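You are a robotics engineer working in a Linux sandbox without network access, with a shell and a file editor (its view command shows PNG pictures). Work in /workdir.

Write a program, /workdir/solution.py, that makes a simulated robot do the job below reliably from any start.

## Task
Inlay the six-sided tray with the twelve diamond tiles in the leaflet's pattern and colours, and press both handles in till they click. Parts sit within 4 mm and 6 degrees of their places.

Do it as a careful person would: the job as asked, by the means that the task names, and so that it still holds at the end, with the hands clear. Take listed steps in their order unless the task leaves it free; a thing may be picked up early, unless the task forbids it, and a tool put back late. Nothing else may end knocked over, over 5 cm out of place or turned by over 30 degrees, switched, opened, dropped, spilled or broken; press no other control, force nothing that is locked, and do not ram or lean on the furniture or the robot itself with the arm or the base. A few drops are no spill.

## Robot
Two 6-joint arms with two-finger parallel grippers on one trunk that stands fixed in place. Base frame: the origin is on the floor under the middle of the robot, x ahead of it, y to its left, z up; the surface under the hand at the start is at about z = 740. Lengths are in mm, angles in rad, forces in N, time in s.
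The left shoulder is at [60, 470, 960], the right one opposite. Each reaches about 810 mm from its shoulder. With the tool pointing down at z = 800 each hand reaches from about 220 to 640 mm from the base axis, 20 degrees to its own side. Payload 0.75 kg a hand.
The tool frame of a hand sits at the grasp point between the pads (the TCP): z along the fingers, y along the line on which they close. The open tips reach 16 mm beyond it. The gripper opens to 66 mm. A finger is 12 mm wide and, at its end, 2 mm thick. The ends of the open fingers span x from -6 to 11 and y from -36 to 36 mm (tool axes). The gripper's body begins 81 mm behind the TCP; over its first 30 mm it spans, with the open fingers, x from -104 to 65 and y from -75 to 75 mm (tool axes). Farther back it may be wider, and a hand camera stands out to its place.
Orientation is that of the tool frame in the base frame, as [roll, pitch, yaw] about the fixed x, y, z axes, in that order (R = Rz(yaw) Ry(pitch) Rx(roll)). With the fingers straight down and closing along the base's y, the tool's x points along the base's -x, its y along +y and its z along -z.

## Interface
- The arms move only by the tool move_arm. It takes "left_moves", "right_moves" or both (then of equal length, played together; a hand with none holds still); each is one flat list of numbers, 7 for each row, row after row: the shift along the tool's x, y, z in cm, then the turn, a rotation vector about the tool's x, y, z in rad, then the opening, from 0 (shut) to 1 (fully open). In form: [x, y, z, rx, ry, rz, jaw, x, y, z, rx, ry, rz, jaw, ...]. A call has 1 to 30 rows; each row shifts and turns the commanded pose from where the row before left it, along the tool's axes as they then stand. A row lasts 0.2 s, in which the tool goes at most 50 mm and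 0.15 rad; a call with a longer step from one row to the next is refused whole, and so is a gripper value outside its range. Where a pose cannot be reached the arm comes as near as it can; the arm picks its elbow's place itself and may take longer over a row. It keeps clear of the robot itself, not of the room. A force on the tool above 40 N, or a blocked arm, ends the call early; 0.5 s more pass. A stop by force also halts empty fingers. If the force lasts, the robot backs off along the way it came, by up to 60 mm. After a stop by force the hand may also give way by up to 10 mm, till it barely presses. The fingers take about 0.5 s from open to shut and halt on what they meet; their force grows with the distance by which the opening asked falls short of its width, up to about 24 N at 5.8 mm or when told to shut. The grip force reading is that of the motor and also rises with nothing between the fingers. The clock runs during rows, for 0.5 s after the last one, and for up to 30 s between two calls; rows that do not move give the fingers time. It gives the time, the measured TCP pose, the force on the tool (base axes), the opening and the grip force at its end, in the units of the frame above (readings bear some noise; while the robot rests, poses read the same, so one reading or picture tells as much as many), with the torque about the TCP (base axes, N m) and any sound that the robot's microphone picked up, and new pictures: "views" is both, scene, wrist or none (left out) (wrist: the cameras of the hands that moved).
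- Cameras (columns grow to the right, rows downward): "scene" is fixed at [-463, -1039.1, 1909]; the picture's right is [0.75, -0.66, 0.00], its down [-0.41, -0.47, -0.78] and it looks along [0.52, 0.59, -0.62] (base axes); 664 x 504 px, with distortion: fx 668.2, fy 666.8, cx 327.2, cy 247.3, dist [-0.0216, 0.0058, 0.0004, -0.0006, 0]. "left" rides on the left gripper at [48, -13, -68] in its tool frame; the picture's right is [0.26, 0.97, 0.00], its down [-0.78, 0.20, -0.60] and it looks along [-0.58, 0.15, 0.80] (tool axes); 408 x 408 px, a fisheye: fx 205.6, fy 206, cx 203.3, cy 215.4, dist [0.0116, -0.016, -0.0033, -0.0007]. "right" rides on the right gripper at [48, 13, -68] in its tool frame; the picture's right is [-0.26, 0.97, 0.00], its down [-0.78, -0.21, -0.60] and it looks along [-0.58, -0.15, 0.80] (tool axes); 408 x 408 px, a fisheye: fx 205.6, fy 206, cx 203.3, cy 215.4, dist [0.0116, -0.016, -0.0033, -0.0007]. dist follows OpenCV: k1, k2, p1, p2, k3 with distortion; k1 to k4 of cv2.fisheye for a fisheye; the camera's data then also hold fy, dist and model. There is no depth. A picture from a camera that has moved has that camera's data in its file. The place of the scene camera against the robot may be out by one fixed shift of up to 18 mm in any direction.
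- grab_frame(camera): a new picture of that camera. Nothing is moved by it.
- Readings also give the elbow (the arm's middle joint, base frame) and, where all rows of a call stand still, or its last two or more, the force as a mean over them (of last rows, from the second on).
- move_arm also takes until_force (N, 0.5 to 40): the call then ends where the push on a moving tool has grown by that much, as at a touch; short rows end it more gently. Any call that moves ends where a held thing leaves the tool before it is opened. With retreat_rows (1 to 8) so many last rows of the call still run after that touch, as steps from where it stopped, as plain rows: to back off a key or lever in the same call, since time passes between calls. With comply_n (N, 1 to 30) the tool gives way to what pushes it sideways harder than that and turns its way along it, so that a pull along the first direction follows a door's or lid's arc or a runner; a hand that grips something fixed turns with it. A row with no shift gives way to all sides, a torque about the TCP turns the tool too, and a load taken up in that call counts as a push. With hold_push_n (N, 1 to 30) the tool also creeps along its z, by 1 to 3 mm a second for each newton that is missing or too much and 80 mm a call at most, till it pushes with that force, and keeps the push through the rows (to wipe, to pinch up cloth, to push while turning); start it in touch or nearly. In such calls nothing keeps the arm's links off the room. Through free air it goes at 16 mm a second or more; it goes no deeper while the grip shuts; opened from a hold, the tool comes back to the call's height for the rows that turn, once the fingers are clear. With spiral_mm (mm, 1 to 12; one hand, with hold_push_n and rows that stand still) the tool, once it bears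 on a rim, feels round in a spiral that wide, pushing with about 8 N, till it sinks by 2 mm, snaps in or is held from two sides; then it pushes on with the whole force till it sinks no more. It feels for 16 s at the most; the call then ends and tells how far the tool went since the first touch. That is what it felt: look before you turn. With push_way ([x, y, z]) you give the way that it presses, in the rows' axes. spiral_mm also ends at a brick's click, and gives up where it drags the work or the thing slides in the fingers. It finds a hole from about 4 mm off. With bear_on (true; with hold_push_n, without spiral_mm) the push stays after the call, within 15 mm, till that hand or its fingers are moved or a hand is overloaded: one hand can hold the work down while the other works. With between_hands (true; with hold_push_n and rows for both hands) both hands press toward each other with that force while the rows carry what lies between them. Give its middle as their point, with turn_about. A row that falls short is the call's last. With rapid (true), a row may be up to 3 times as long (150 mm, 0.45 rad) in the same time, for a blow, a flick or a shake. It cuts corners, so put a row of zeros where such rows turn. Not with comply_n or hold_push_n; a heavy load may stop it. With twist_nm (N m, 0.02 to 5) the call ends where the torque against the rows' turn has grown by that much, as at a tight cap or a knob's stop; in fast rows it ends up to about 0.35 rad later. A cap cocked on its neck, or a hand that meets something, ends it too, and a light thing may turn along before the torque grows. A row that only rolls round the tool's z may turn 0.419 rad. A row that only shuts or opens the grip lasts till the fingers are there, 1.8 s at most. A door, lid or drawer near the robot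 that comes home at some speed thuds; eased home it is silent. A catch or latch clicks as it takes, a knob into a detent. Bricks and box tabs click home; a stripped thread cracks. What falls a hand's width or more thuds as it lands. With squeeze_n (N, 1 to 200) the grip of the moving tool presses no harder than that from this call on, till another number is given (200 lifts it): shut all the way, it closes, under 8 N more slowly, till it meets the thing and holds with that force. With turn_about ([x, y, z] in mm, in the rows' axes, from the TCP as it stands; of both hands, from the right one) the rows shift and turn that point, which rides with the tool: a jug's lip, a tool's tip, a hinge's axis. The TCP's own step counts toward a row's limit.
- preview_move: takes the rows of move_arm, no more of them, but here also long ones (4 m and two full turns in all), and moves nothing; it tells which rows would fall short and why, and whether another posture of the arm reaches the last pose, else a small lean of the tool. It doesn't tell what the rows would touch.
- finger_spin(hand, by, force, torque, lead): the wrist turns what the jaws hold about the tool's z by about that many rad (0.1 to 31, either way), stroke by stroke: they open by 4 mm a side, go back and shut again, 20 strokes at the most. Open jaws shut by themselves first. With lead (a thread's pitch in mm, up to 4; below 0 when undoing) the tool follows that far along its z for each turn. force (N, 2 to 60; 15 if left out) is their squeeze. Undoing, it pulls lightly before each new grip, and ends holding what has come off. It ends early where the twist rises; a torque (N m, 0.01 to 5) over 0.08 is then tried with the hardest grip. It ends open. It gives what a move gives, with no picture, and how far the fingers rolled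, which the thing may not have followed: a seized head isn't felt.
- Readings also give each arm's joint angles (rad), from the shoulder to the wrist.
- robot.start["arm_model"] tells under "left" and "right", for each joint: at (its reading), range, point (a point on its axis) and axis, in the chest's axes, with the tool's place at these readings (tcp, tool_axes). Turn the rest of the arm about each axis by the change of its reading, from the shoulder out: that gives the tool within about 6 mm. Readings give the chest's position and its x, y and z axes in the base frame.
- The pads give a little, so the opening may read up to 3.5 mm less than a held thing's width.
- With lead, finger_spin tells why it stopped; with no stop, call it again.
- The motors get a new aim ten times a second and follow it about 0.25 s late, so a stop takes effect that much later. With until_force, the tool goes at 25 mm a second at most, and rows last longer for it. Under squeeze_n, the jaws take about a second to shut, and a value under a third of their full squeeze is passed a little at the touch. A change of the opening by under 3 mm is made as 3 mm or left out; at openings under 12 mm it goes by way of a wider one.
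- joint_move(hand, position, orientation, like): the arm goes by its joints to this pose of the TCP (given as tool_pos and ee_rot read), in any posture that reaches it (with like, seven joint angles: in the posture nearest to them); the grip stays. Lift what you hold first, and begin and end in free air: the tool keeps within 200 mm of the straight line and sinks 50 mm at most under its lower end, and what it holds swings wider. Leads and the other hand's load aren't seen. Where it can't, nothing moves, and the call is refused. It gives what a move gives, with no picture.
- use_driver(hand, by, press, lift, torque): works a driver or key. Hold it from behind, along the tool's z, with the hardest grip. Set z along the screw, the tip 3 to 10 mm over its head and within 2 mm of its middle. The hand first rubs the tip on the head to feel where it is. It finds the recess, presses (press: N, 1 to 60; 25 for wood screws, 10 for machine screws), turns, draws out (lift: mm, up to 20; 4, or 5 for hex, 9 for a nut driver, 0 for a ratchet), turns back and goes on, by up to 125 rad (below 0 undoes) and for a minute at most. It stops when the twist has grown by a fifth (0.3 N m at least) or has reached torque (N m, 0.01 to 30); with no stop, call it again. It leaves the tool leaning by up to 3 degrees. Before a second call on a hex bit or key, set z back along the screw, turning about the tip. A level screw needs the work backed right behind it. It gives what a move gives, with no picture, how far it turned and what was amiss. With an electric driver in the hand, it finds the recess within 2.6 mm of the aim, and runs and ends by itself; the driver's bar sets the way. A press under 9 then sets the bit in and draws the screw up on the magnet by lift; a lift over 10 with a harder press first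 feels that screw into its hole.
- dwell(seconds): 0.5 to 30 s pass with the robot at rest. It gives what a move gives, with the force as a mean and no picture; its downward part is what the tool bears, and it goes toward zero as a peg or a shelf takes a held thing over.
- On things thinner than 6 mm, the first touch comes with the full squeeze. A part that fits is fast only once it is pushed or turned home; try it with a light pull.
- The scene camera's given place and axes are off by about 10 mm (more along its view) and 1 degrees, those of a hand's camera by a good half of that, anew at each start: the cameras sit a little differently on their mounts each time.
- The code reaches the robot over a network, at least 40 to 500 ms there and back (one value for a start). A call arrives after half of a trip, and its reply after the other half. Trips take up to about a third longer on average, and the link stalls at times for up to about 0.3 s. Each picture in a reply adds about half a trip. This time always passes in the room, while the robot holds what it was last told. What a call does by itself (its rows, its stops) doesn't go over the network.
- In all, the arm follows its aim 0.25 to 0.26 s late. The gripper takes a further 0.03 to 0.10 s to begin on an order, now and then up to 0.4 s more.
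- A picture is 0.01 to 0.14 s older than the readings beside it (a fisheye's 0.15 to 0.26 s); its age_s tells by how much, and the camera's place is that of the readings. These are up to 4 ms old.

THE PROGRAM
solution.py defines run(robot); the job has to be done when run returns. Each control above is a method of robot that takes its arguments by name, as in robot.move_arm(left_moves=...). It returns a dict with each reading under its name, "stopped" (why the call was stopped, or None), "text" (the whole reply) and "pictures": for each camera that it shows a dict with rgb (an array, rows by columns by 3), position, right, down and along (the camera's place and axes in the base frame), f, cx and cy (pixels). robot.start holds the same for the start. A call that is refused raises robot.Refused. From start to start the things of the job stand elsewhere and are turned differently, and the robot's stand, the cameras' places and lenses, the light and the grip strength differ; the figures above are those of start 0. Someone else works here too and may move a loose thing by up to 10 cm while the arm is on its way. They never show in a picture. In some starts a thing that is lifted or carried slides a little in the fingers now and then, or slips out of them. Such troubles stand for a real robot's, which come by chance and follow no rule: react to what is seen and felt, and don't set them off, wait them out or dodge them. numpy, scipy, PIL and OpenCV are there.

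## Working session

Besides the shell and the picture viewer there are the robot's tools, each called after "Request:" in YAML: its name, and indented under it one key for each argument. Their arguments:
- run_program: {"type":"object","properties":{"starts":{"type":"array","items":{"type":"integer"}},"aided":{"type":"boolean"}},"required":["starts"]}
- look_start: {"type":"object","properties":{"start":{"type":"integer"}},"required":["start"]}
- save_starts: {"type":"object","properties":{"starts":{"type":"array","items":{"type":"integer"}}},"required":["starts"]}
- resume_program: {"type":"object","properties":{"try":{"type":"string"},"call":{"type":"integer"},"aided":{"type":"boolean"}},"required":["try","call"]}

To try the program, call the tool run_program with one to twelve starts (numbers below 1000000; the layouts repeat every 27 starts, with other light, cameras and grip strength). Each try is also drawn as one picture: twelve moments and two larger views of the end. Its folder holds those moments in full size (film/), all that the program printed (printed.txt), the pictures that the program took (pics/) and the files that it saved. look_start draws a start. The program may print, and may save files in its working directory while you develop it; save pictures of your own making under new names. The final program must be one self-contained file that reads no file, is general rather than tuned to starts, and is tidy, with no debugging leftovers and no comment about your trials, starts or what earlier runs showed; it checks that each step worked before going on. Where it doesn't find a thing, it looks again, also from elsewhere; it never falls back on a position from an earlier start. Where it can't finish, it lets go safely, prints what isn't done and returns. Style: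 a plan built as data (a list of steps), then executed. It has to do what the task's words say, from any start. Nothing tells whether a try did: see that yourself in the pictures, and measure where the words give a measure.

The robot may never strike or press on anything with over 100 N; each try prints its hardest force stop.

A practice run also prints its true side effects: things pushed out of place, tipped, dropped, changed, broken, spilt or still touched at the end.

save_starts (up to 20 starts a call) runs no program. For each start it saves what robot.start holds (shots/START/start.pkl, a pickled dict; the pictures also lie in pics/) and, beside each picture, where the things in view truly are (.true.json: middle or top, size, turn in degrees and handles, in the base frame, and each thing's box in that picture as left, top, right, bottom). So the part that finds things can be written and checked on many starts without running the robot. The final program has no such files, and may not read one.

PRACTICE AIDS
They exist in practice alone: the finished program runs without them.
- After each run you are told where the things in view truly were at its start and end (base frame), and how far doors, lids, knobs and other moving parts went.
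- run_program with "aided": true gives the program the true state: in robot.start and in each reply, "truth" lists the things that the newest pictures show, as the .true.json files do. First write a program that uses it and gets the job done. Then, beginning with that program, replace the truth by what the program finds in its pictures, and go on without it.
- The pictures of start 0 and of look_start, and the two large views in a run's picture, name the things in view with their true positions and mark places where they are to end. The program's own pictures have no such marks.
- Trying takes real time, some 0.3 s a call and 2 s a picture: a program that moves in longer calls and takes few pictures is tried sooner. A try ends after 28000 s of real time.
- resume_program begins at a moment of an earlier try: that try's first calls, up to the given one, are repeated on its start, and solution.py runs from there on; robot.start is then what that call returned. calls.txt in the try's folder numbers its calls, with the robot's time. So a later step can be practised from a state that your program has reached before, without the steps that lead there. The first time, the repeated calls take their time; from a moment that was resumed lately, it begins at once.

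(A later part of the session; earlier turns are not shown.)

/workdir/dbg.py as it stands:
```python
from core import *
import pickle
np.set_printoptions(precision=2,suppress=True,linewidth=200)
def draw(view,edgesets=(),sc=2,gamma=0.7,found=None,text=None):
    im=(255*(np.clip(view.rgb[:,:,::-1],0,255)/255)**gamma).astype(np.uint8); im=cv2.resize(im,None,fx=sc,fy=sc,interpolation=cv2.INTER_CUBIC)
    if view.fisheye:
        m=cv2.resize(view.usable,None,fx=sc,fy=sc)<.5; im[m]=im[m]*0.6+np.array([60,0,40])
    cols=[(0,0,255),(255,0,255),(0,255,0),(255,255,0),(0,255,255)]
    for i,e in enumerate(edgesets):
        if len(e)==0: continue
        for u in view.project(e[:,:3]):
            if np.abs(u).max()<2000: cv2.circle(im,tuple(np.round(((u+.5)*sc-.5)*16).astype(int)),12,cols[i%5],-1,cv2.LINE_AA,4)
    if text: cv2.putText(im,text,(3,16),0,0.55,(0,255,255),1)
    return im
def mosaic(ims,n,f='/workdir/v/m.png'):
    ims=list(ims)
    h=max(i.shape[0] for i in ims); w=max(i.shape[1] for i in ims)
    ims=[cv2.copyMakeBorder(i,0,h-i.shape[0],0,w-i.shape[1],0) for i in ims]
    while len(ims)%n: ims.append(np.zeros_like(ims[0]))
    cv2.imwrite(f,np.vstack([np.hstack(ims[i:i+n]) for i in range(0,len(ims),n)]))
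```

```bash
cd /workdir && wc -l src/*.py && cat dev.py && cat solution.py
```

```text
   115 src/a_geom.py
    55 src/b_kin.py
   315 src/c_shapes.py
   219 src/d_vision.py
   266 src/e_arm.py
   260 src/f_find.py
   328 src/g_bench.py
   149 src/h_plan.py
   488 src/i_job.py
  2195 total
"""dev harness: traces calls, saves views"""
import sys,os,pickle,time,traceback,functools,types
import core
from core import *
import dbg
LOG=None; ST=dict(n=0,views=[],job=None,truth={})
def log(*a):
    global LOG
    if LOG is None: LOG=open('log.txt','w')
    j=ST['job']; print(f"{j.rig.now['clock']:.0f}" if j else '',*a,file=LOG,flush=True)
core.log=log
def fp(T): return f"({T[0,3]:.1f},{T[1,3]:.1f},{T[2,3]:.1f} y{yaw_of(T)/DEG:.1f} t{math.acos(min(1,abs(T[2,2])))/DEG:.1f})"
def fmt(x):
    if isinstance(x,Thing): return f"{x.stuff}{fp(x.T)}"
    if isinstance(x,Arm): return x.hand[0].upper()
    if isinstance(x,Carry):
        H=x.thing.T@x.grip.T; return f"<{x.cost:.2f} {fmt(x.thing)} {fmt(x.arm)} w{x.grip.width:.0f}/{x.grip.opening} c{x.grip.cost:.2f} tool-tilt{math.acos(-H[2,2])/DEG:.0f} ->{fp(x.goal)}>"
    if isinstance(x,Fit): return f"fit{fp(x.T)} {x.met}/{x.sought}"
    if isinstance(x,View): return f"view{getattr(x,'n','')}"
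    if isinstance(x,np.ndarray): return fp(x) if x.shape==(4,4) else str(np.round(x,1).tolist()) if x.size<13 else 'arr'
    if isinstance(x,(list,tuple)): return '['+' '.join(fmt(y) for y in x[:6])+']'
    if isinstance(x,(float,np.floating)): return f'{x:.2f}'
    if isinstance(x,(Bench,Rig,Ways,Relief,dict)): return ''
    return str(x)
DEPTH=[0]
def trace(owner,name,enter=False,args=True):
    f=getattr(owner,name)
    @functools.wraps(f)
    def g(*a,**k):
        s=' '.join(fmt(x) for x in a) if args else ''
        if enter: log(' '*DEPTH[0]+'>',name,s)
        DEPTH[0]+=1; t=time.process_time()
        try: r=f(*a,**k)
        except Exception as e:
            DEPTH[0]-=1; log(' '*DEPTH[0]+'!',name,repr(e)); raise
        DEPTH[0]-=1; t=time.process_time()-t
        if not enter or r is not None: log(' '*DEPTH[0]+'<',name,'' if enter else s,'=',fmt(r),f'[{t:.1f}s]' if t>1 else '')
        return r
    setattr(owner,name,g)
def install(verbose=True):
    look=Arm.look
    def look2(self):
        v=look(self); v.n=ST['n']; ST['n']+=1; v.truth=self.rig.now.get('truth'); v.drawn=[]; ST['views'].append(v); return v
    Arm.look=look2
    fe=core.fit_edges
    def fe2(views,edges,T,info,reaches,solids=(),judge=None,start=None):
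        f=fe(views,edges,T,info,reaches,solids,judge,start); v=views[0]
        if hasattr(v,'drawn'):
            rows=edges(apply(inv(f.T),v.T[:3,3])) if callable(edges) else edges
            rows=shown_edges(v,moved_edges(rows,f.T),solids(f.T) if callable(solids) else solids)
            v.drawn.append((v.project(rows[:,:3]) if len(rows) else np.zeros((0,2)),f.met,f.sought,'tray' if edges is TRAY_EDGES else 'thing'))
        return f
    core.fit_edges=fe2
    init=Bench.__init__
    def init2(self,robot): init(self,robot); ST['job']=self
    Bench.__init__=init2
    call=Rig.call
    def call2(self,name,**k):
        r=call(self,name,**k)
        if r.get('stopped'): log('STOP',r['stopped'])
        for l in r.get('text','').split('\n'):
            if any(w in l.lower() for w in('snap','click','thud','sound','heard','crack')): log('SOUND',l[:200])
        return r
    Rig.call=call2
    cg=Bench.check_grip
    def cg2(self,view):
        g=view.arm.grip; cg(self,view); d=offset(inv(view.arm.grip),inv(g)); log(' '*DEPTH[0]+' grip',fmt(view),'shift(tool)',d[:3].round(1),'turn',(d[3:]/DEG).round(1),[x[1:3] for x in view.drawn],'w',view.width)
    Bench.check_grip=cg2
    lf=Rig.learn_from
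    def lf2(self,view,fit):
        d=offset(fit.T,self.tray); log(' '*DEPTH[0]+' tray',fmt(view),fit.met,fit.sought,d[:3].round(1),(d[3:]/DEG).round(2)); lf(self,view,fit)
    Rig.learn_from=lf2
    rf=Bench.refind
    def rf2(self,thing,view):
        T=thing.T; r=rf(self,thing,view); d=offset(thing.T,T); log(' '*DEPTH[0]+' refind',fmt(view),fmt(thing),r,view.drawn[-1][1:3],d[:3].round(1),(d[3:]/DEG).round(1)); return r
    Bench.refind=rf2
    go=Arm.go
    def go2(self,T,pace=30.0,free=True,via=(),push=(0,0,0)):
        m=go(self,T,pace,free,via,push)
        if pace<=10 or not free: log(' '*DEPTH[0]+' go',fmt(self),fp(T),'miss',m[:3].round(1),(m[3:]/DEG).round(1),'F',self.reading('wrist_force'),*(['push',np.round(push,0)] if np.any(push) else []))
        F=np.r_[self.reading('wrist_force'),np.array(self.reading('moment'))*1000]; ST.setdefault('rec',[]).append(np.r_[self.q-inverse(self.hand,self.command)-self.lag[:6],jacobian(self.hand,self.q).T@F,np.linalg.norm(push)])
        return m
    Arm.go=go2
    for n in('get_ready','survey','study','find_tray','pick','put_down','lay_tile','fetch','start_peg','pegs_of','sweep_peg','press_home','shove','set_tile','draw_board','return_board','review_inlay','fit_handle','clear_away'): trace(Job if n in Job.__dict__ else Bench,n,True,n!='fetch')
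    for o,n in((Arm,'set_jaw'),): trace(o,n)
    for o,n in((core,'fit_mount'),(core,'read_leaflet'),(core,'spot_tray'),(Ways,'relay'),(Bench,'locate')): trace(o,n,args=False)
def finish():
    out=[]
    for v in ST['views']:
        out.append(dict(n=v.n,rgb=v.rgb.astype(np.uint8),T=v.T,focal=v.focal,centre=v.centre,dist=v.dist,usable=np.packbits(v.usable>0),hand=v.arm.hand,tint=v.arm.tint,mount=v.arm.mount,width=v.width,q=v.q,drawn=v.drawn,truth=v.truth))
    pickle.dump(out,open('views.pkl','wb'))
    j=ST['job']; np.save('rec.npy',np.array(ST.get('rec',[])))
    for t in j.things:
        if isinstance(t,Tile) and t.home is not None:
            d=offset(twin_near(t.kept,slot_pose(t.home)),slot_pose(t.home)); r=rot_z(-t.home*DEG)@d[:3]; log('FINAL',t.home,t.stuff,'out,side,z',r.round(1),(d[3:]/DEG).round(1))
def truth(j,name='handle'):
    r=j.rig.robot.grab_frame(camera='scene'); T=r.get('truth') or []
    if isinstance(T,dict): T=T.get('things',[])
    log('TRUTH',[(x['name'][:9],x['centre'],x['yaw'],x['tilt']) for x in T if name in x['name'] or 'tray' in x['name']])
def wrapped(body):
    def run(robot):
        install()
        try: body(Counter(robot))
        except Exception: log(traceback.format_exc()); print(traceback.format_exc()[-600:])
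        finally: finish()
    return run
class Counter:
    """counts robot calls so that a run can be resumed from a checkpoint"""
    def __init__(s,r,n=0): s.__dict__.update(r=r,n=n)
    def __getattr__(s,k):
        a=getattr(s.r,k)
        if k in('Refused','start') or not callable(a): return a
        def f(*x,**y):
            s.__dict__['n']+=1; return a(*x,**y)
        return f
def checkpoint(j,name):
    r=j.rig.robot; now=j.rig.now; j.rig.robot=None; j.rig.now=None
    pickle.dump((j,r.n),open(f'cp_{name}.pkl','wb')); j.rig.robot=r; j.rig.now=now; log('CHECKPOINT',name,'call',r.n)
def restore(robot,path):
    j,n=pickle.load(open('/workdir/runs/'+path,'rb')); robot.__dict__['n']=n; j.rig.robot=robot; j.rig.now=robot.start; ST['job']=j; return j

def full(robot,only=None,job=None):
    j=job or Job(robot); und=[]
    for st in PLAN:
        if only and st.skill not in only: continue
        if st.skill in('draw_board','fit_handle') or st.arguments==(30,): checkpoint(j,st.skill+''.join(map(str,st.arguments)))
        if not carry_out(j,st):
            und.append(st.name)
            if st.vital or len(und)>1: break
    print('UNDONE' if und else 'DONE',und); log('UNDONE' if und else 'DONE',und)
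import sys; sys.path.insert(0,'/workdir')
from dev import *
run=wrapped(full)
```

```bash
cd /workdir && cat src/i_job.py
```

```text
# ---------------------------------------------------------------- the work

NEAR_ENOUGH, BEST_PLACE = 505.0, 492.0          # for the tray's middle, if the hands are to reach all of it
SEATED, SEATING_FORCE = 0.9, 2.5                # how far outward of its slot's middle a tile bears on its neighbours
LEAST_SLACK = 0.7                               # on each side of a tile that is to go into its slot


class Job(Bench):
    """The skills of the job. Each step first sees whether it is needed, so it can be done over."""

    first_place = None

    # ---- taking up and putting down

    def pick(self, carry):
        """Takes up a thing; tells False if it lay otherwise than the carry was planned for."""
        thing, arm, grip, planned = carry.thing, carry.arm, carry.grip, carry.thing.T
        arm.jaw = JAW_OPEN
        self.travel(arm, backed(planned @ grip.T, 65))
        if not self.refind(thing, self.look(arm)):
            thing.shun(grip)
            self.find_again(thing)
            return False
        if np.greater(apart(thing.T, planned), (8, 7)).any():
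            return False
        arm.jaw = grip.opening
        arm.go(backed(thing.T @ grip.T, 22), 20)
        seen = thing.T
        if not self.refind(thing, self.look(arm)) or np.greater(apart(thing.T, seen), (6, 7)).any():
            thing.T = seen
            return self.give_up(carry)
        arm.go(backed(thing.T @ grip.T, 8), 10)
        T, relief = thing.T @ grip.T, self.relief(thing)
        miss = arm.go(raised(T, max(0, 0.5 - relief.clearance(T[None], hand_parts(grip.opening))[0])), 6, free=False)
        if miss[2] < -4.5:
            return self.give_up(carry)
        if isinstance(thing, Handle) and relief.clearance(T[None], hand_parts(grip.opening))[0] < 2:
            arm.set_jaw(grip.width + 4)
            arm.go(raised(T, -2.5), 3, free=False)
        width = arm.set_jaw(0)
        if not grip.width - 5 < width < grip.width + 3:
            arm.set_jaw(max(grip.opening, width + 6))
            return self.give_up(carry)
        arm.load, arm.grip, thing.home = thing, inv(thing.T) @ arm.tool(), None
        arm.go(raised(arm.tool(), 45), 12, via=[raised(arm.tool(), 12)])
        return True

    def give_up(self, carry):
        carry.thing.shun(carry.grip)
        self.back_off(carry.arm)
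        return False

    def back_off(self, arm, distance=45):
        arm.go(backed(arm.tool(), distance), 15)

    def let_go(self, arm):
        arm.load.T = arm.tool() @ inv(arm.grip)
        arm.load = None
        arm.set_jaw(arm.reading("width") + 9)

    def put_down(self, arm, goal=None, margin=0.0):
        """Lays the held thing on the bare board, if possible so that it can go on to the goal from there."""
        thing, width = arm.load, arm.reading("width")
        holds = [(0.0, arm, Grip(arm.grip, width, width + 9, 0.0))]
        carry = Ways(self, thing, goal).relay(holds) or Ways(self, thing).relay(holds)
        if carry is None:
            raise Trouble(f"there is no room to put the {thing} down")
        T = raised(carry.goal @ arm.grip, margin)
        self.travel(arm, raised(T, 35))
        arm.go(raised(T, 8), 12)
        arm.go(T, 6, free=False)
        self.let_go(arm)
        self.back_off(arm)
        if abs(carry.goal[2, 2] - thing.LYING[2, 2]) > 0.05:
            self.find_again(thing)

    def shift(self, carry, goal=None):
        """Moves a thing to a better spot on the board; tells whether it could be taken up."""
        if not self.pick(carry):
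            return False
        self.look(carry.arm)
        self.put_down(carry.arm, goal)
        return True

    def clear_away(self, things):
        """Moves one of the things to a free spot; tells whether any can be moved."""
        carry = cheapest(Ways(self, thing).relay() for thing in things)
        if carry and self.shift(carry):
            carry.thing.mishaps += 0.3
        return carry is not None

    def fetch(self, stuff, goal):
        """Gets a loose thing into a hand that can bring it to the goal, by way of the board if need be."""
        for _ in range(12):
            loose = [thing for thing in self.things if thing.home is None]
            things = [thing for thing in loose if thing.stuff == stuff]
            if self.clear_away([thing for thing in loose if thing.in_tray and thing not in things]):
                continue
            ways = [Ways(self, thing, goal) for thing in [thing for thing in things if thing.in_tray] or things]
            carry = cheapest(way.direct() for way in ways)
            relay = None if carry else cheapest(way.relay() for way in ways)
            if carry and self.pick(carry):
                return carry
            if relay:
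                self.shift(relay, goal)
            elif not carry and not self.clear_away([other for other in loose if any(
                    0 < np.linalg.norm(other.place - way.thing.place) < 110 for way in ways)]):
                raise Trouble(f"no {stuff} part can be brought to its place")
        raise Trouble(f"no {stuff} part could be taken up")

    def empty_hands(self):
        for arm in self.arms:
            if arm.load and arm.reading("width") < 3:
                arm.load = None
            if not arm.load and arm.jaw == 0:
                arm.set_jaw(arm.reading("width") + 9)
            if arm.tool()[2, 3] < 840:
                self.back_off(arm) if arm.synced else arm.sync(backed(arm.tool(), 45))
            if arm.load:
                self.put_down(arm, margin=4.0)

    def stand_clear(self):
        self.empty_hands()
        for arm in self.arms:
            arm.jaw = JAW_OPEN
            self.park(arm)

    # ---- the board

    def line_up(self, choices, opening):
        """Lets both hands down, each to the easiest of its choice of poses in the tray's frame."""
        goals = {}
        for arm in self.arms:
            goals[arm] = inv(self.rig.tray) @ easiest([arm], self.rig.tray @ np.array(choices(arm.side)))[1]
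            self.look_at(arm, apply(self.rig.tray, [0, 130 * arm.side, RIM_TOP]), 170, heading=0.0, aside=-0.6 * arm.side)
        for arm, local in goals.items():
            arm.jaw = opening
            arm.go(raised(self.rig.tray @ local, 45), 25)
            self.look(arm)
            if arm.go(self.rig.tray @ local, 8, free=False, via=[raised(self.rig.tray @ local, 15)])[2] < -4.5:
                raise Trouble("a hand has come down on something")

    def haul(self, way, distance):
        """Moves both hands along a straight way with as much force as that takes, within a limit."""
        starts, forces, gone = [arm.tool() for arm in self.arms], np.zeros((2, 3)), np.zeros(2)
        for _ in range(8 + int(distance / 6)):
            goals = [shifted(start, min(gone.min() + 12, distance) * way) for start in starts]
            self.rig.play({arm: arm.rows_for(goal, 4, push=force) for arm, goal, force in zip(self.arms, goals, forces)})
            misses = np.array([offset(goal, arm.tool())[:3] for arm, goal in zip(self.arms, goals)])
            forces += 0.3 * (misses - 2 * way) * [1, 1, 0]
            forces = unit(forces) * np.minimum(np.linalg.norm(forces, axis=1, keepdims=True), 16)
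            step, gone = gone, np.array([offset(arm.tool(), start)[:3] @ way for arm, start in zip(self.arms, starts)])
            self.rig.state[:2] += (gone - step).mean() * way[:2]
            log('HAUL', gone.round(1), forces.round(0).tolist(), misses.round(1).tolist(), [arm.reading('wrist_force') for arm in self.arms])
            if gone.min() > distance - 4:
                break
        self.rig.play({arm: arm.rows_for(arm.tool(), 4) for arm in self.arms})

    def draw_board(self):
        """Draws the board nearer by the tray's lugs if the tray's far side is out of reach."""
        self.first_place = self.rig.tray[:3, 3] if self.first_place is None else self.first_place
        if self.rig.tray[0, 3] < NEAR_ENOUGH:
            return
        for _ in range(8):
            if not self.clear_away([thing for thing in self.things if thing.in_tray or thing.on_table()]):
                break
        self.line_up(lambda side: [grip_pose(tool_axes(0, lean * DEG), np.array([-43, side * (RIM_IN + LUG_OUT) / 2, RIM_TOP]), -UP, 8)
                                   for lean in range(0, 36, 5)], 56)
        if max(abs(arm.set_jaw(0) - (LUG_OUT - RIM_IN)) for arm in self.arms) > 4.5:
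            raise Trouble("the tray's lugs were missed")
        self.haul(np.array([-1.0, 0, 0]), self.rig.tray[0, 3] - BEST_PLACE)
        self.empty_hands()
        self.find_tray_again()
        self.survey()
        if self.rig.tray[0, 3] > NEAR_ENOUGH:
            raise Trouble("the board has not come near enough")

    def return_board(self):
        """Pushes the board back by its near edge."""
        if self.first_place is None or self.first_place[0] - self.rig.tray[0, 3] < 25:
            return
        near_edge = -TRAY_ON_BOARD - BOARD_HALF[0]
        self.line_up(lambda side: [grip_pose(tool_axes(0, 20 * DEG), np.array([near_edge - 14, side * y, 0]), -UP, 9)
                                   for y in (200, 250)], 0)
        self.haul(np.array([1.0, 0, 0]), self.first_place[0] - self.rig.tray[0, 3])
        for arm in self.arms:
            arm.go(shifted(arm.tool(), (-12, 0, 45)), 15, via=[shifted(arm.tool(), (-12, 0, 5))])
        self.find_tray_again()
        if self.first_place[0] - self.rig.tray[0, 3] > 25:
            raise Trouble("the board has not gone back far enough")

    # ---- the tiles

    def lay_tile(self, slot):
        """Has a tile of the leaflet's colour lie well in this slot."""
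        self.tidy_tray()
        if not self.at_home(slot):
            self.make_room(slot)
            self.set_tile(slot)
            self.tidy_tray()
        if not self.at_home(slot):
            raise Trouble("the tile does not lie flat in its slot")

    def entry(self, slot):
        return easiest_entry(slot, [thing.kept for thing in self.things if thing.home in SLOTS])

    def set_tile(self, slot):
        """Lowers a tile into its slot where it has most room, and pushes it outward against its neighbours."""
        rig = self.rig
        carry = self.fetch(self.scheme[lie_of(slot)], raised(rig.tray @ slot_pose(slot), 8))
        arm, tile, turned = carry.arm, carry.thing, inv(rig.tray) @ carry.goal
        entry, room = self.entry(slot)
        log('ROOM', round(room, 1), offset(entry, slot_pose(slot))[:2].round(1))

        def hand_at(local, height):
            return raised(rig.tray @ twin_near(local, turned), height) @ arm.grip

        def lowest():
            return -apply(arm.grip, np.vstack(both_fingers(FINGER_END, TILE_WIDTH)))[:, 2].min()
        self.travel(arm, hand_at(entry, 50))
        self.sight_tray(arm)
        arm.go(hand_at(entry, 24), 10)
        for attempt in range(8):
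            aim = shifted(entry, 0.35 * (attempt // 2) * rot_z(2.4 * attempt)[0])
            self.look(arm)
            arm.go(hand_at(aim, 16), 6)
            arm.go(hand_at(aim, lowest() - 1), 4, free=False)
            self.look(arm)
            sunk = TILE_THICK - (tile.kept[2, 3] - TILE_LEVEL)
            log('SINK', round(sunk, 1), 'of', round(TILE_THICK - lowest(), 1), offset(tile.kept, twin_near(entry, turned))[:2].round(1), (offset(tile.kept, twin_near(entry, turned))[3:] / DEG).round(1))
            if sunk > max(2.0, 0.5 * (TILE_THICK - lowest())):
                break
            arm.go(hand_at(entry, 22), 8, free=False)
        else:
            raise Trouble("the tile does not go into its slot")
        for turn in (30, -30) if is_outer(slot) else (0,):
            push = SEATING_FORCE * (rig.tray[:3, :3] @ rot_z((slot + turn) * DEG))[:, 0]
            arm.go(hand_at(slot_pose(slot, SEATED), lowest() + 1), 3, free=False, push=push)
        arm.go(arm.tool(), free=False)
        self.let_go(arm)
        tile.T = rig.tray @ twin_near(slot_pose(slot, SEATED), turned)
        self.look_over(arm, tile)

    def look_over(self, arm, tile):
        """Takes the hand up from a tile in the tray and sees how that and its neighbours now lie."""
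        self.back_off(arm, 50)
        arm.set_jaw(JAW_OPEN)
        view = self.sight_tray(arm)
        for other in self.lying(tile):
            if other.home in SLOTS and np.linalg.norm(other.place - tile.place) < 70:
                self.refind(other, view)
        if not self.refind(tile, view):
            tile.home = None
            self.find_again(tile)
            self.note_homes()

    def sight_tray(self, arm):
        view = self.look(arm)
        if not view.has_tray:
            raise Trouble("the tray cannot be made out")
        return view

    def shove(self, tile, slot, way=None):
        """Pushes a tile toward its slot's outer end with the shut fingers, by the side that suits best."""
        def lack():
            return (self.rig.tray @ slot_pose(slot, SEATED))[:3, 3] - tile.place
        shove = best_shove(self, tile, lack() * [1, 1, 0] if way is None else way)
        if shove is None or tile.shoves >= 8:
            return
        arm, T, way = shove
        tile.shoves += 1
        beside, arm.jaw = inv(tile.T) @ T, JAW_OPEN
        self.travel(arm, backed(T, 55))
        if not self.refind(tile, self.look(arm)):
            raise Trouble(f"a {tile} does not lie as it did")
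        arm.set_jaw(0)
        T = tile.T @ beside
        if arm.go(T, 6, free=False, via=[backed(T, 15)])[2] > -3:
            T = shifted(T, (lack() @ way + STANDOFF - TOUCH) * way)
            arm.go(T, 2, free=False)
            arm.go(T, 2, free=False, push=SEATING_FORCE * way)
            arm.go(shifted(arm.tool(), -3 * way), 3, free=False)
        self.look_over(arm, tile)

    def tidy_tray(self):
        """Pushes the tiles that are nearly in their slots right into them."""
        for tile in self.tiles_in_tray():
            for _ in range(4):
                slot = self.slot_near(tile, 25, 30)
                if slot is None or is_inlaid(tile) or tile.home is None and Ways(self, tile).relay():
                    break
                self.shove(tile, slot)

    def make_room(self, slot):
        """Pushes the neighbours of a slot that is too narrow away from it, the worst first."""
        def outward(tile):
            normals = at_height(side_normals(outline_of(tile.kept)), 0)
            return normals[np.argmax(normals @ (tile.kept - slot_pose(slot))[:3, 3])]
        tiles = [self.at_home(other) for other in neighbours_of(slot) if self.at_home(other)]
        for tile in sorted(tiles, key=lambda tile: outward(tile) @ (tile.kept - slot_pose(tile.home))[:3, 3]):
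            if self.entry(slot)[1] < LEAST_SLACK and tile.home is not None:
                self.shove(tile, tile.home, self.rig.tray[:3, :3] @ outward(tile))

    def review_inlay(self):
        """Looks over the laid tiles, and seeks those afresh that no view shows lying well in their slots."""
        doubtful = [thing for thing in self.things if thing.home in SLOTS and not self.burdens(thing)]
        for arm, heading in itertools.product(self.arms, (-45, 0)):
            if doubtful:
                view = self.look_at(arm, apply(self.rig.tray, [-15, 15 * arm.side, RIM_TOP]), 165, heading=heading * arm.side * DEG)
                doubtful = [tile for tile in doubtful if not (view.has_tray and self.refind(tile, view) and is_inlaid(tile))]
        for tile in doubtful:
            tile.home = None
        if doubtful:
            self.survey()

    def check_inlay(self):
        """Looks over the whole pattern and makes good what is amiss."""
        self.review_inlay()
        for slot in SLOTS:
            self.lay_tile(slot)
        if not all(is_inlaid(self.at_home(slot)) for slot in SLOTS):
            raise Trouble("a tile lies askew")

    # ---- the handles

    def fit_handle(self, hand):
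        """Stands a handle in the lug on this hand's side and presses it in till it clicks."""
        if self.at_home(hand):
            return
        side = SIDE[hand]
        handle = next((thing for thing in self.things if isinstance(thing, Handle) and thing.T[2, 2] > 0.9
                       and apart(thing.T, self.rig.tray @ lug_pose(side))[0] < 20), None)
        if handle is None:
            carry = self.fetch("brass", raised(self.rig.tray @ lug_pose(side), 10))
            self.start_peg(carry, side)
            handle = carry.thing
        for _ in range(4):
            pegs = self.pegs_of(handle, side)
            if pegs[:, 2].max() < -4:
                self.press_home(side)
                handle.T, handle.home = self.rig.tray @ lug_pose(side), hand
                return
            free = pegs[:, 2].argmax()
            self.sweep_peg(side, PEG_TIPS[free, 0], pegs[free, 1])
        raise Trouble("the handle's second peg does not drop into its hole")

    def start_peg(self, carry, side):
        """Strokes the held handle's visible peg over its hole till it sinks in, and leaves the handle standing."""
        arm, rig = carry.arm, self.rig
        seat, end = twin_near(lug_pose(side), inv(rig.tray) @ carry.goal), np.sign(carry.grip.T[0, 0])
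        tip, hole = PEG_TIPS[int(end > 0)], apply(seat, [end * HOLE_X, 0, -COLLAR_DEPTH])
        outward = unit((hole - apply(inv(rig.tray), shoulder(arm.hand))) * [1, 1, 0])

        def aim(along, across, height):
            at = hole + along * outward + across * np.cross(UP, outward) + height * UP
            T = rig.tray @ pose(at, seat[:3, :3] @ rot_y(end * 4 * DEG)) @ pose(-tip) @ arm.grip
            if self.relief().clearance(T[None], hand_parts(20))[0] < height - 1:
                raise Trouble("the handle has turned too far in the fingers")
            return T
        self.travel(arm, raised(carry.goal @ carry.grip.T, 35))
        for height in (22, 12):
            self.sight_tray(arm)
            arm.go(aim(-2, 0, height), 10)
        self.sight_tray(arm)
        for across in (0, 0, 0, 0.8, -0.8, 0, 1.5, -1.5, 0, 0.8, -0.8, 0):
            arm.go(aim(-2.5, across, 7), 10)
            arm.go(aim(-2.5, across, 3), 5)
            arm.go(aim(2, across, -6), 1.5, free=False, via=[aim(-2.5, across, -4)])
            view = self.sight_tray(arm)
            eye, at = apply(inv(rig.tray), [view.T[:3, 3], apply(arm.load.T, tip)]) - hole
            to_surface = (eye - at) * at[2] / (at[2] - eye[2])
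            log('STROKE', across, view.n, at.round(1), (at + to_surface).round(1))
            if at[2] < -2.8 and np.linalg.norm(at[:2]) < 4:
                arm.go(aim(0, 0, -8), 2, free=False)
                self.let_go(arm)
                arm.go(raised(arm.tool() @ pose((0, 0, -40)), 45), 10, via=[arm.tool() @ pose((0, 0, -25))])
                return
            arm.grip = inv(shifted(arm.load.T, rig.tray[:3, :3] @ to_surface)) @ arm.tool()
            arm.go(raised(arm.tool(), 6), 5, free=False)
        raise Trouble("the handle's peg does not find its hole")

    def pegs_of(self, handle, side):
        """Looks from two sides at a handle on its lug: where its pegs' tips are against their holes."""
        arm, place = self.arms[side < 0], apply(self.rig.tray @ lug_pose(side), -12 * UP)
        views = [self.look_at(arm, place, 135, heading=-side * 80 * DEG, leans=(38, 30, 20)),
                 self.look_at(arm, place, 135, heading=-side * 20 * DEG)]
        seat = self.rig.tray @ lug_pose(side)
        starts = [seat] + [seat @ pose(tip, rot_z(yaw * DEG) @ rot_y(np.sign(tip[0]) * 7 * DEG)) @ pose(-tip)
                           for tip in PEG_TIPS for yaw in (-8, -3, 3, 8)]
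        fit = max((handle.fit(views, T, spread(2, 4), solids=self.hiding(handle, place)) for T in starts), key=lambda f: f.merit)
        if not (handle.trusts(fit) and all(view.has_tray for view in views)):
            raise Trouble("the handle does not stand on its lug")
        handle.T = fit.T
        return apply(inv(seat) @ fit.T, PEG_TIPS) - PEG_TIPS * [1, 1, 0] + COLLAR_DEPTH * UP

    def sweep_peg(self, side, x, astray):
        """Shoves the free leg of a standing handle sideways over its hole, into which it drops by its weight."""
        tray = self.rig.tray
        arm, T = easiest([self.arms[side < 0]], [
            tray @ grip_pose(rot_x(-side * tilt * DEG) @ tool_axes(0, lean * DEG), np.array([x, side * HOLE_Y, LUG_TOP + 5]), -UP, 0)
            for lean in range(0, 31, 5) for tilt in (0, 6)])
        over_leg, across = shifted(T, astray * tray[:3, 1]), math.copysign(1, astray) * tray[:3, 1]
        arm.jaw = 36
        self.travel(arm, raised(over_leg, 55))
        self.look(arm)
        arm.go(shifted(over_leg, 2 * across), 10, via=[raised(over_leg, 20)])
        arm.set_jaw(2 * COLLAR_RADIUS + 4)
        arm.go(shifted(T, 4 * across), 1.2, free=False, via=[shifted(T, -5.5 * across)])
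        arm.set_jaw(36)
        arm.go(raised(T, 55), 15)

    def press_home(self, side):
        """Bears ever harder on the middle of a handle's bar with the shut fingers till a click is heard."""
        top = pose(BAR_RADIUS * UP)
        arm, T = easiest([self.arms[side < 0]], [
            self.rig.tray @ lug_pose(side) @ top @ grip_pose(rot_y(-lean * DEG) @ tool_axes(-side * math.pi / 2, 0), np.zeros(3), -UP, 0)
            for lean in range(0, 31, 5)])
        arm.jaw = JAW_OPEN
        self.travel(arm, raised(T, 50))
        self.look(arm)
        arm.set_jaw(0)
        arm.go(raised(T, 6), 6, via=[raised(T, 20)])
        clicks = self.rig.clicks
        for force in (0, 7, 13, 18, 21, 24, 27, 29, 31, 33, 35):
            miss = arm.go(T, 2, free=False, push=-force * UP)
            if self.rig.clicks > clicks or np.linalg.norm(miss[:3]) > 6 or arm.reading("wrist_force")[2] > 36:
                break
        arm.go(raised(T, 50), 12, free=False, via=[raised(T, 5)])
        if self.rig.clicks == clicks:
            raise Trouble("the handle has not clicked")


def is_inlaid(tile):
    """Whether a tile lies flat in its slot, with something to spare of what the task allows."""
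    if tile is None or tile.home is None:
        return False
    miss = offset(twin_near(tile.kept, slot_pose(tile.home)), slot_pose(tile.home))
    return np.linalg.norm(miss[:2]) < 3.4 and abs(miss[2]) < 2.8 and np.linalg.norm(miss[3:]) < 5 * DEG


# ---------------------------------------------------------------- the plan

Step = namedtuple("Step", "name skill arguments vital")
PLAN = [Step("find the tray and read the leaflet", "get_ready", (), True),
        Step("find the tiles and the handles", "survey", (), False),
        Step("bring the tray within reach", "draw_board", (), False),
        *[Step(f"lay the tile at {slot} degrees", "lay_tile", (slot,), False) for slot in SLOTS],
        Step("see that all the tiles lie in their places", "check_inlay", (), False),
        *[Step(f"press the {hand} handle in", "fit_handle", (hand,), False) for hand in HANDS],
        Step("see that the tiles still lie in their places", "check_inlay", (), False),
        Step("put the board back", "return_board", (), False),
        Step("take the hands clear", "stand_clear", (), False)]
RECOVERY = [Step("empty the hands", "empty_hands", (), True),
            Step("find the tray again", "find_tray_again", (), False),
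            Step("find the loose things again", "survey", (), False),
            Step("look over the laid tiles", "review_inlay", (), False)]
ATTEMPTS = 6


def works(job, step):
    try:
        getattr(job, step.skill)(*step.arguments)
    except Trouble as trouble:
        print(f"{step.name}: {trouble}")
        return False
    return True


def carry_out(job, step):
    """Tries a step till it has worked, and recovers from each setback; tells whether it did."""
    for _ in range(ATTEMPTS):
        if works(job, step):
            return True
        for remedy in RECOVERY[:1] if step.vital else RECOVERY:
            any(works(job, remedy) for _ in range(3 if remedy.vital else 1))
    return False


def run(robot):
    job, undone = Job(robot), []
    for number, step in enumerate(PLAN):
        if not carry_out(job, step):
            undone += PLAN[number:] if step.vital else [step]
            if step.vital:
                break
    print("Not done: " + "; ".join(step.name for step in undone) if undone else "Done.")
```

```bash
cd /workdir && cat src/e_arm.py
```

```text
# ---------------------------------------------------------------- driving the arms

JOINT_SIGN = {"left": np.array([-1, 1, 1, -1, 1, -1]), "right": np.ones(6)}
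CAMERA_MOUNT = {"left": pose((43.5, -12.65, -68.0), rot((-0.5448, -0.4189, 1.2639))),
                "right": pose((43.5, 12.6, -67.5), rot((-0.4491, -0.5835, 1.7592)))}
# A joint rests off its command by its sag under load, and trails it by its friction.
JOINT_SAG = np.array([0, 22, 9, 0, 1.5, 0]) / 1000
JOINT_TRAIL = np.array([4.5, 12, 6, 2, 2.5, 4]) / 1000
JOINT_GIVE = np.array([14, 3.5, 5, 12.5, 11, 30]) / 1e6             # rad for each N mm
JOINT_SLACK = np.array([0.6, 0.8, 1.2, 1.5, 1.5, 3.0]) / 1000       # misses too small to chase
LAG_DOUBT = np.r_[np.array([2, 10, 8, 2, 3, 2]) / 1000, 0.4 * JOINT_TRAIL]      # of the sag and of the trail
SCATTER = np.r_[[0.5] * 3, [0.005] * 3]                             # each move ends so far off its command

# The errors of an arm's readings: of its joints, of the hand on the wrist, of the shoulder's
# place, and a remainder at the hand that holds only near the present posture.
JOINTS, HAND, BASE, LOCAL = (slice(k, k + 6) for k in range(0, 24, 6))
ERROR_SIZE = np.r_[np.array([1.5, 0.8, 0.8, 3, 2, 2]) * DEG, [1.5] * 3, [0.6 * DEG] * 3,
                   [4] * 3, [1.2 * DEG] * 3, [0.9] * 3, [0.3 * DEG] * 3]
TRAY_GUESS = np.array([520.0, 25.0, BOARD_TOP])
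FINGERTIP_OFFSET = np.array([3.8, 0, -0.5, 0, 0, 0])


class Trouble(Exception):
    """A step did not work out."""


class Arm:
    """One arm, steered by its joints so that their friction can be allowed for."""

    def __init__(self, rig, hand, first):
        self.rig, self.hand, self.side = rig, hand, SIDE[hand]
        self.part = slice(first, first + len(ERROR_SIZE))
        self.mount, self.tint = CAMERA_MOUNT[hand], None
        self.lag, self.lag_doubt, self.way = np.r_[JOINT_SAG, JOINT_TRAIL], np.diag(LAG_DOUBT ** 2), np.zeros(6)
        self.load, self.grip = None, None           # what the hand holds, and how
        self.jaw, self.q = JAW_OPEN, self.read_joints()
        self.lose_track()

    def reading(self, name):
        return self.rig.now[f"{self.hand}_{name}"]

    def read_joints(self):
        """The joint readings, sharpened by the reading of the tool's pose."""
        q = np.array(self.reading("joint angles"))[[0, 1, 3, 4, 5, 6]] * JOINT_SIGN[self.hand]
        read = pose(self.reading("tool_pos"), Rotation.from_euler("xyz", self.reading("ee_rot")).as_matrix())
        scale = 1 / np.r_[[0.25] * 3, [0.0007] * 3]
        J = jacobian(self.hand, q) * scale[:, None]
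        return q + np.linalg.solve(J.T @ J + np.eye(6) / 0.0005 ** 2, J.T @ (offset(read, forward(self.hand, q)) * scale))

    def note_readings(self):
        q = self.read_joints()
        self.rig.fade(slice(self.part.start + LOCAL.start, self.part.stop), ERROR_SIZE[LOCAL],
                      math.exp(-np.linalg.norm(q - self.q) / 0.6))
        self.q = q

    def errors(self):
        """The joints' errors, and those of the base and the hand as transforms."""
        x, at = self.rig.state[self.part], pose(shoulder(self.hand))
        return x[JOINTS], nudged(at, x[BASE]) @ inv(at), nudged(np.eye(4), x[HAND] + x[LOCAL] + FINGERTIP_OFFSET)

    def tool(self, q=None):
        """Where the hand truly is at these joint readings."""
        joints, base, hand = self.errors()
        return base @ forward(self.hand, (self.q if q is None else q) + joints) @ hand

    def solver(self):
        """A function that gives the joint readings at which the hand truly has a pose."""
        joints, base, hand = self.errors()
        base, hand = inv(base), inv(hand)
        return lambda T: inverse(self.hand, base @ T @ hand) - joints

    def error_effect(self, point):
        """The nudge about a point that each of the arm's errors gives to what the hand carries."""
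        def about(centre, axes):
            return np.block([[axes, np.cross(axes.T, point - centre).T], [np.zeros((3, 3)), axes]])
        T = self.tool()
        at_hand = about(T[:3, 3], T[:3, :3])
        return np.hstack([jacobian(self.hand, self.q, point), at_hand, about(shoulder(self.hand), np.eye(3)), at_hand])

    def lose_track(self):
        """After a stop the commanded pose can only be guessed."""
        self.command, self.effort, self.synced = forward(self.hand, self.q), np.zeros(6), False

    def sync(self, T):
        """Goes to a pose in free air by a call that makes the commanded pose known."""
        q = self.solver()(T) - self.lag[:6]
        if joint_room(q) < -0.01:
            raise Trouble(f"a pose is beyond the {self.hand} arm's reach")
        self.command, self.effort = forward(self.hand, q), np.zeros(6)
        self.rig.call("joint_move", hand=self.hand, position=self.command[:3, 3].tolist(),
                      orientation=Rotation.from_matrix(self.command[:3, :3]).as_euler("xyz").tolist(),
                      like=np.insert(q * JOINT_SIGN[self.hand], 2, 0).tolist())
        self.synced = not self.rig.now["stopped"]

    def path_between(self, origin, goal, pace):
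        """Postures, one a row, that ease the hand to the goal with its height changing evenly."""
        start, end = forward(self.hand, origin), forward(self.hand, goal)
        length = max(np.linalg.norm(end[:3, 3] - start[:3, 3]), 330 * np.abs(goal - origin).max())
        count, path = math.ceil(1.5 * length / pace) + 1, []
        for t in np.arange(1, count + 1) / count:
            t = t * t * (3 - 2 * t)
            q = origin + t * (goal - origin)
            T = forward(self.hand, q)
            T[2, 3] = start[2, 3] + t * (end[2, 3] - start[2, 3])
            level = inverse(self.hand, T)
            path.append(level if np.abs(level - q).max() < 0.35 else q)
        return path

    def rows_to(self, end):
        """The rows that take the commanded pose to this one, in the steps that the robot accepts."""
        shift, turn = apart(end, self.command)
        rows, count = [], math.ceil(max(shift / 48, turn * DEG / 0.145, 1))
        for left in range(count, 0, -1):
            step = inv(self.command) @ end
            shift, turn = (step[:3, 3] / left).round(1), (rotvec(step[:3, :3]) / left).round(4)
            rows.append([*(shift / 10), *turn, self.jaw / JAW_OPEN])
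            self.command = self.command @ pose(shift, rot(turn))
        return rows

    def rows_along(self, path, effort):
        """The rows that lead the joints through these postures, each pushed by its lag and a growing effort."""
        rows, last, self.way = [], self.q.copy(), np.zeros(6)
        for q, self.effort in zip(path, np.linspace(self.effort, effort, len(path) + 1)[1:]):
            turning = np.abs(q - last) > JOINT_SLACK
            self.way[turning] = np.sign(q - last)[turning]
            last[turning] = q[turning]
            rows += self.rows_to(forward(self.hand, q - self.lag[:6] + self.way * self.lag[6:] + self.effort))
        return rows

    def still_row(self):
        return [0, 0, 0, 0, 0, 0, self.jaw / JAW_OPEN]

    def learn_lag(self, moved):
        """Takes up how far off their commands the joints just driven came to rest."""
        self.lag_doubt += np.diag(LAG_DOUBT ** 2 * min(0.01 + moved, 1.0) * np.repeat([1, 0.3], 6))
        miss, driven = self.q - inverse(self.hand, self.command), self.way != 0
        scatter = np.linalg.solve(jacobian(self.hand, self.q), np.diag(SCATTER))
        noise = scatter @ scatter.T
        noise = (noise + np.diag(0.3 * noise.diagonal() + 1e-6))[driven][:, driven]
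        H = np.c_[np.eye(6), -np.diag(self.way)][driven]
        if np.isfinite(miss).all():
            gain = self.lag_doubt @ H.T @ np.linalg.inv(H @ self.lag_doubt @ H.T + noise)
            self.lag += gain @ (miss[driven] - H @ self.lag)
            self.lag_doubt -= gain @ H @ self.lag_doubt
            self.lag[6:] = np.clip(self.lag[6:], 0.3 * JOINT_TRAIL, 1.8 * JOINT_TRAIL)

    def rows_for(self, T, pace, via=(), push=(0, 0, 0)):
        """The rows that take the hand to a true pose, where its fingertips are to bring the force push to bear."""
        postures = [self.q, *self.solver()(np.array([*via, T]))]
        if joint_room(np.array(postures[1:])).min() < -0.01:
            raise Trouble(f"a pose is beyond the {self.hand} arm's reach")
        path = [q for origin, goal in zip(postures, postures[1:]) for q in self.path_between(origin, goal, pace)]
        tips = apply(forward(self.hand, path[-1]), TIP * UP)
        return self.rows_along(path, JOINT_GIVE * (np.asarray(push) @ jacobian(self.hand, path[-1], tips)[:3]))

    def go(self, T, pace=30.0, free=True, via=(), push=(0, 0, 0)):
        """Moves the hand to a true pose and tells by what nudge it misses it. Lags are learnt from free moves."""
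        origin = self.q
        self.rig.play({self: self.rows_for(T, pace, via, push)})
        if free:
            self.learn_lag(np.linalg.norm(self.q - origin))
        return offset(T, self.tool())

    def set_jaw(self, width):
        self.jaw = float(np.clip(width, 0, JAW_OPEN))
        self.rig.play({self: [self.still_row()]})
        return self.reading("width")

    def look(self):
        """A new picture from the hand's camera, without the parts that the hand takes up."""
        reply = self.rig.play({self: []}, views="wrist")
        view = View(reply["pictures"].get(self.hand) or self.rig.robot.grab_frame(camera=self.hand)["pictures"][self.hand])
        view.arm, view.q, view.width = self, self.q.copy(), self.reading("width")
        self.frame(view)
        return view

    def frame(self, view):
        """Gives a view its pose by what is now known of the arm."""
        view.T = self.tool(view.q) @ self.mount
        self.frame_mask(view)

    def frame_mask(self, view):
        view.usable = view.lit.copy()
        view.usable[345:] = 0
        for part in both_fingers(FINGER_END, view.width) + both_fingers(FINGER_ROOT, view.width):
            view.cover(part, self.mount)


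class Rig:
    """The robot, with a running estimate of its errors and of the tray's place (x, y, yaw)."""

    def __init__(self, robot):
        self.robot, self.now, self.clicks = robot, robot.start, 0
        sizes = np.r_[np.zeros(3), ERROR_SIZE, ERROR_SIZE]
        self.state, self.doubt = np.zeros(len(sizes)), np.diag(sizes ** 2)
        self.state[:2] = TRAY_GUESS[:2]
        self.arms = [Arm(self, hand, 3 + k * len(ERROR_SIZE)) for k, hand in enumerate(HANDS)]

    def fade(self, part, sizes, keep):
        self.state[part] *= keep
        self.doubt[part, :] *= keep
        self.doubt[:, part] *= keep
        self.doubt[part, part] += np.diag((1 - keep ** 2) * sizes ** 2)

    def call(self, name, **arguments):
        try:
            self.now = getattr(self.robot, name)(**arguments)
        except self.robot.Refused as refusal:
            raise Trouble(f"a move was refused: {refusal}")
        self.clicks += any(line.startswith("heard") and ("snap" in line or "click" in line)
                           for line in self.now["text"].lower().splitlines())
        for arm in self.arms:
            arm.note_readings()
        return self.now

    def play(self, rows, **options):
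        """Plays the rows of one arm or both, and a still one; a stop leaves the commanded poses unknown."""
        count = max(map(len, rows.values())) + 1
        rows = {arm: own + [arm.still_row()] * (count - len(own)) for arm, own in rows.items()}
        for first in range(0, count, 30):
            moves = {f"{arm.hand}_moves": np.ravel(own[first:first + 30]).tolist() for arm, own in rows.items()}
            if self.call("move_arm", **moves, **options)["stopped"]:
                for arm in self.arms:
                    arm.lose_track()
                raise Trouble(f"a move was stopped: {self.now['stopped']}")
        return self.now

    @property
    def tray(self):
        x, y, yaw = self.state[:3]
        return flat_pose(x, y, BOARD_TOP, yaw)

    def unsettle_tray(self, shift, turn):
        self.doubt[:3, :3] += np.diag(np.array([shift, shift, turn * DEG]) ** 2)

    def sighting(self, view):
        """How the tray's pose as a view gives it follows from the state, and how doubtful it is."""
        J = np.zeros((6, len(self.state)))
        J[[0, 1, 5], [0, 1, 2]] = 1
        J[:, view.arm.part] = -view.arm.error_effect(self.tray[:3, 3])
        return J, J @ self.doubt @ J.T + np.linalg.inv(spread(0.15, 0.05))

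    def learn_from(self, view, fit):
        """Takes up a fit of the tray that was made with the doubt that sighting gave."""
        J, doubt = self.sighting(view)
        gain = self.doubt @ J.T @ np.linalg.inv(doubt)
        self.state += gain @ offset(fit.T, self.tray)
        self.doubt -= gain @ (doubt - np.linalg.inv(fit.info)) @ gain.T
        view.arm.frame(view)

    def learn_level(self, view, fit, level):
        """Takes up a fit of a thing if its height and tilt suit this pose of one that lies flat."""
        J = np.zeros((3, len(self.state)))
        J[:, view.arm.part] = -view.arm.error_effect(fit.T[:3, 3])[2:5]
        miss = offset(fit.T, level)[2:5]
        doubt = J @ self.doubt @ J.T + (np.linalg.inv(fit.info) + np.linalg.inv(spread(0.5, 0.3)))[2:5, 2:5]
        if miss @ np.linalg.solve(doubt, miss) > 16:
            return False
        gain, seen = self.doubt @ J.T @ np.linalg.inv(doubt), inv(view.T) @ fit.T
        self.state += gain @ miss
        self.doubt -= gain @ doubt @ gain.T
        view.arm.frame(view)
        fit.T = view.T @ seen
        return True
```

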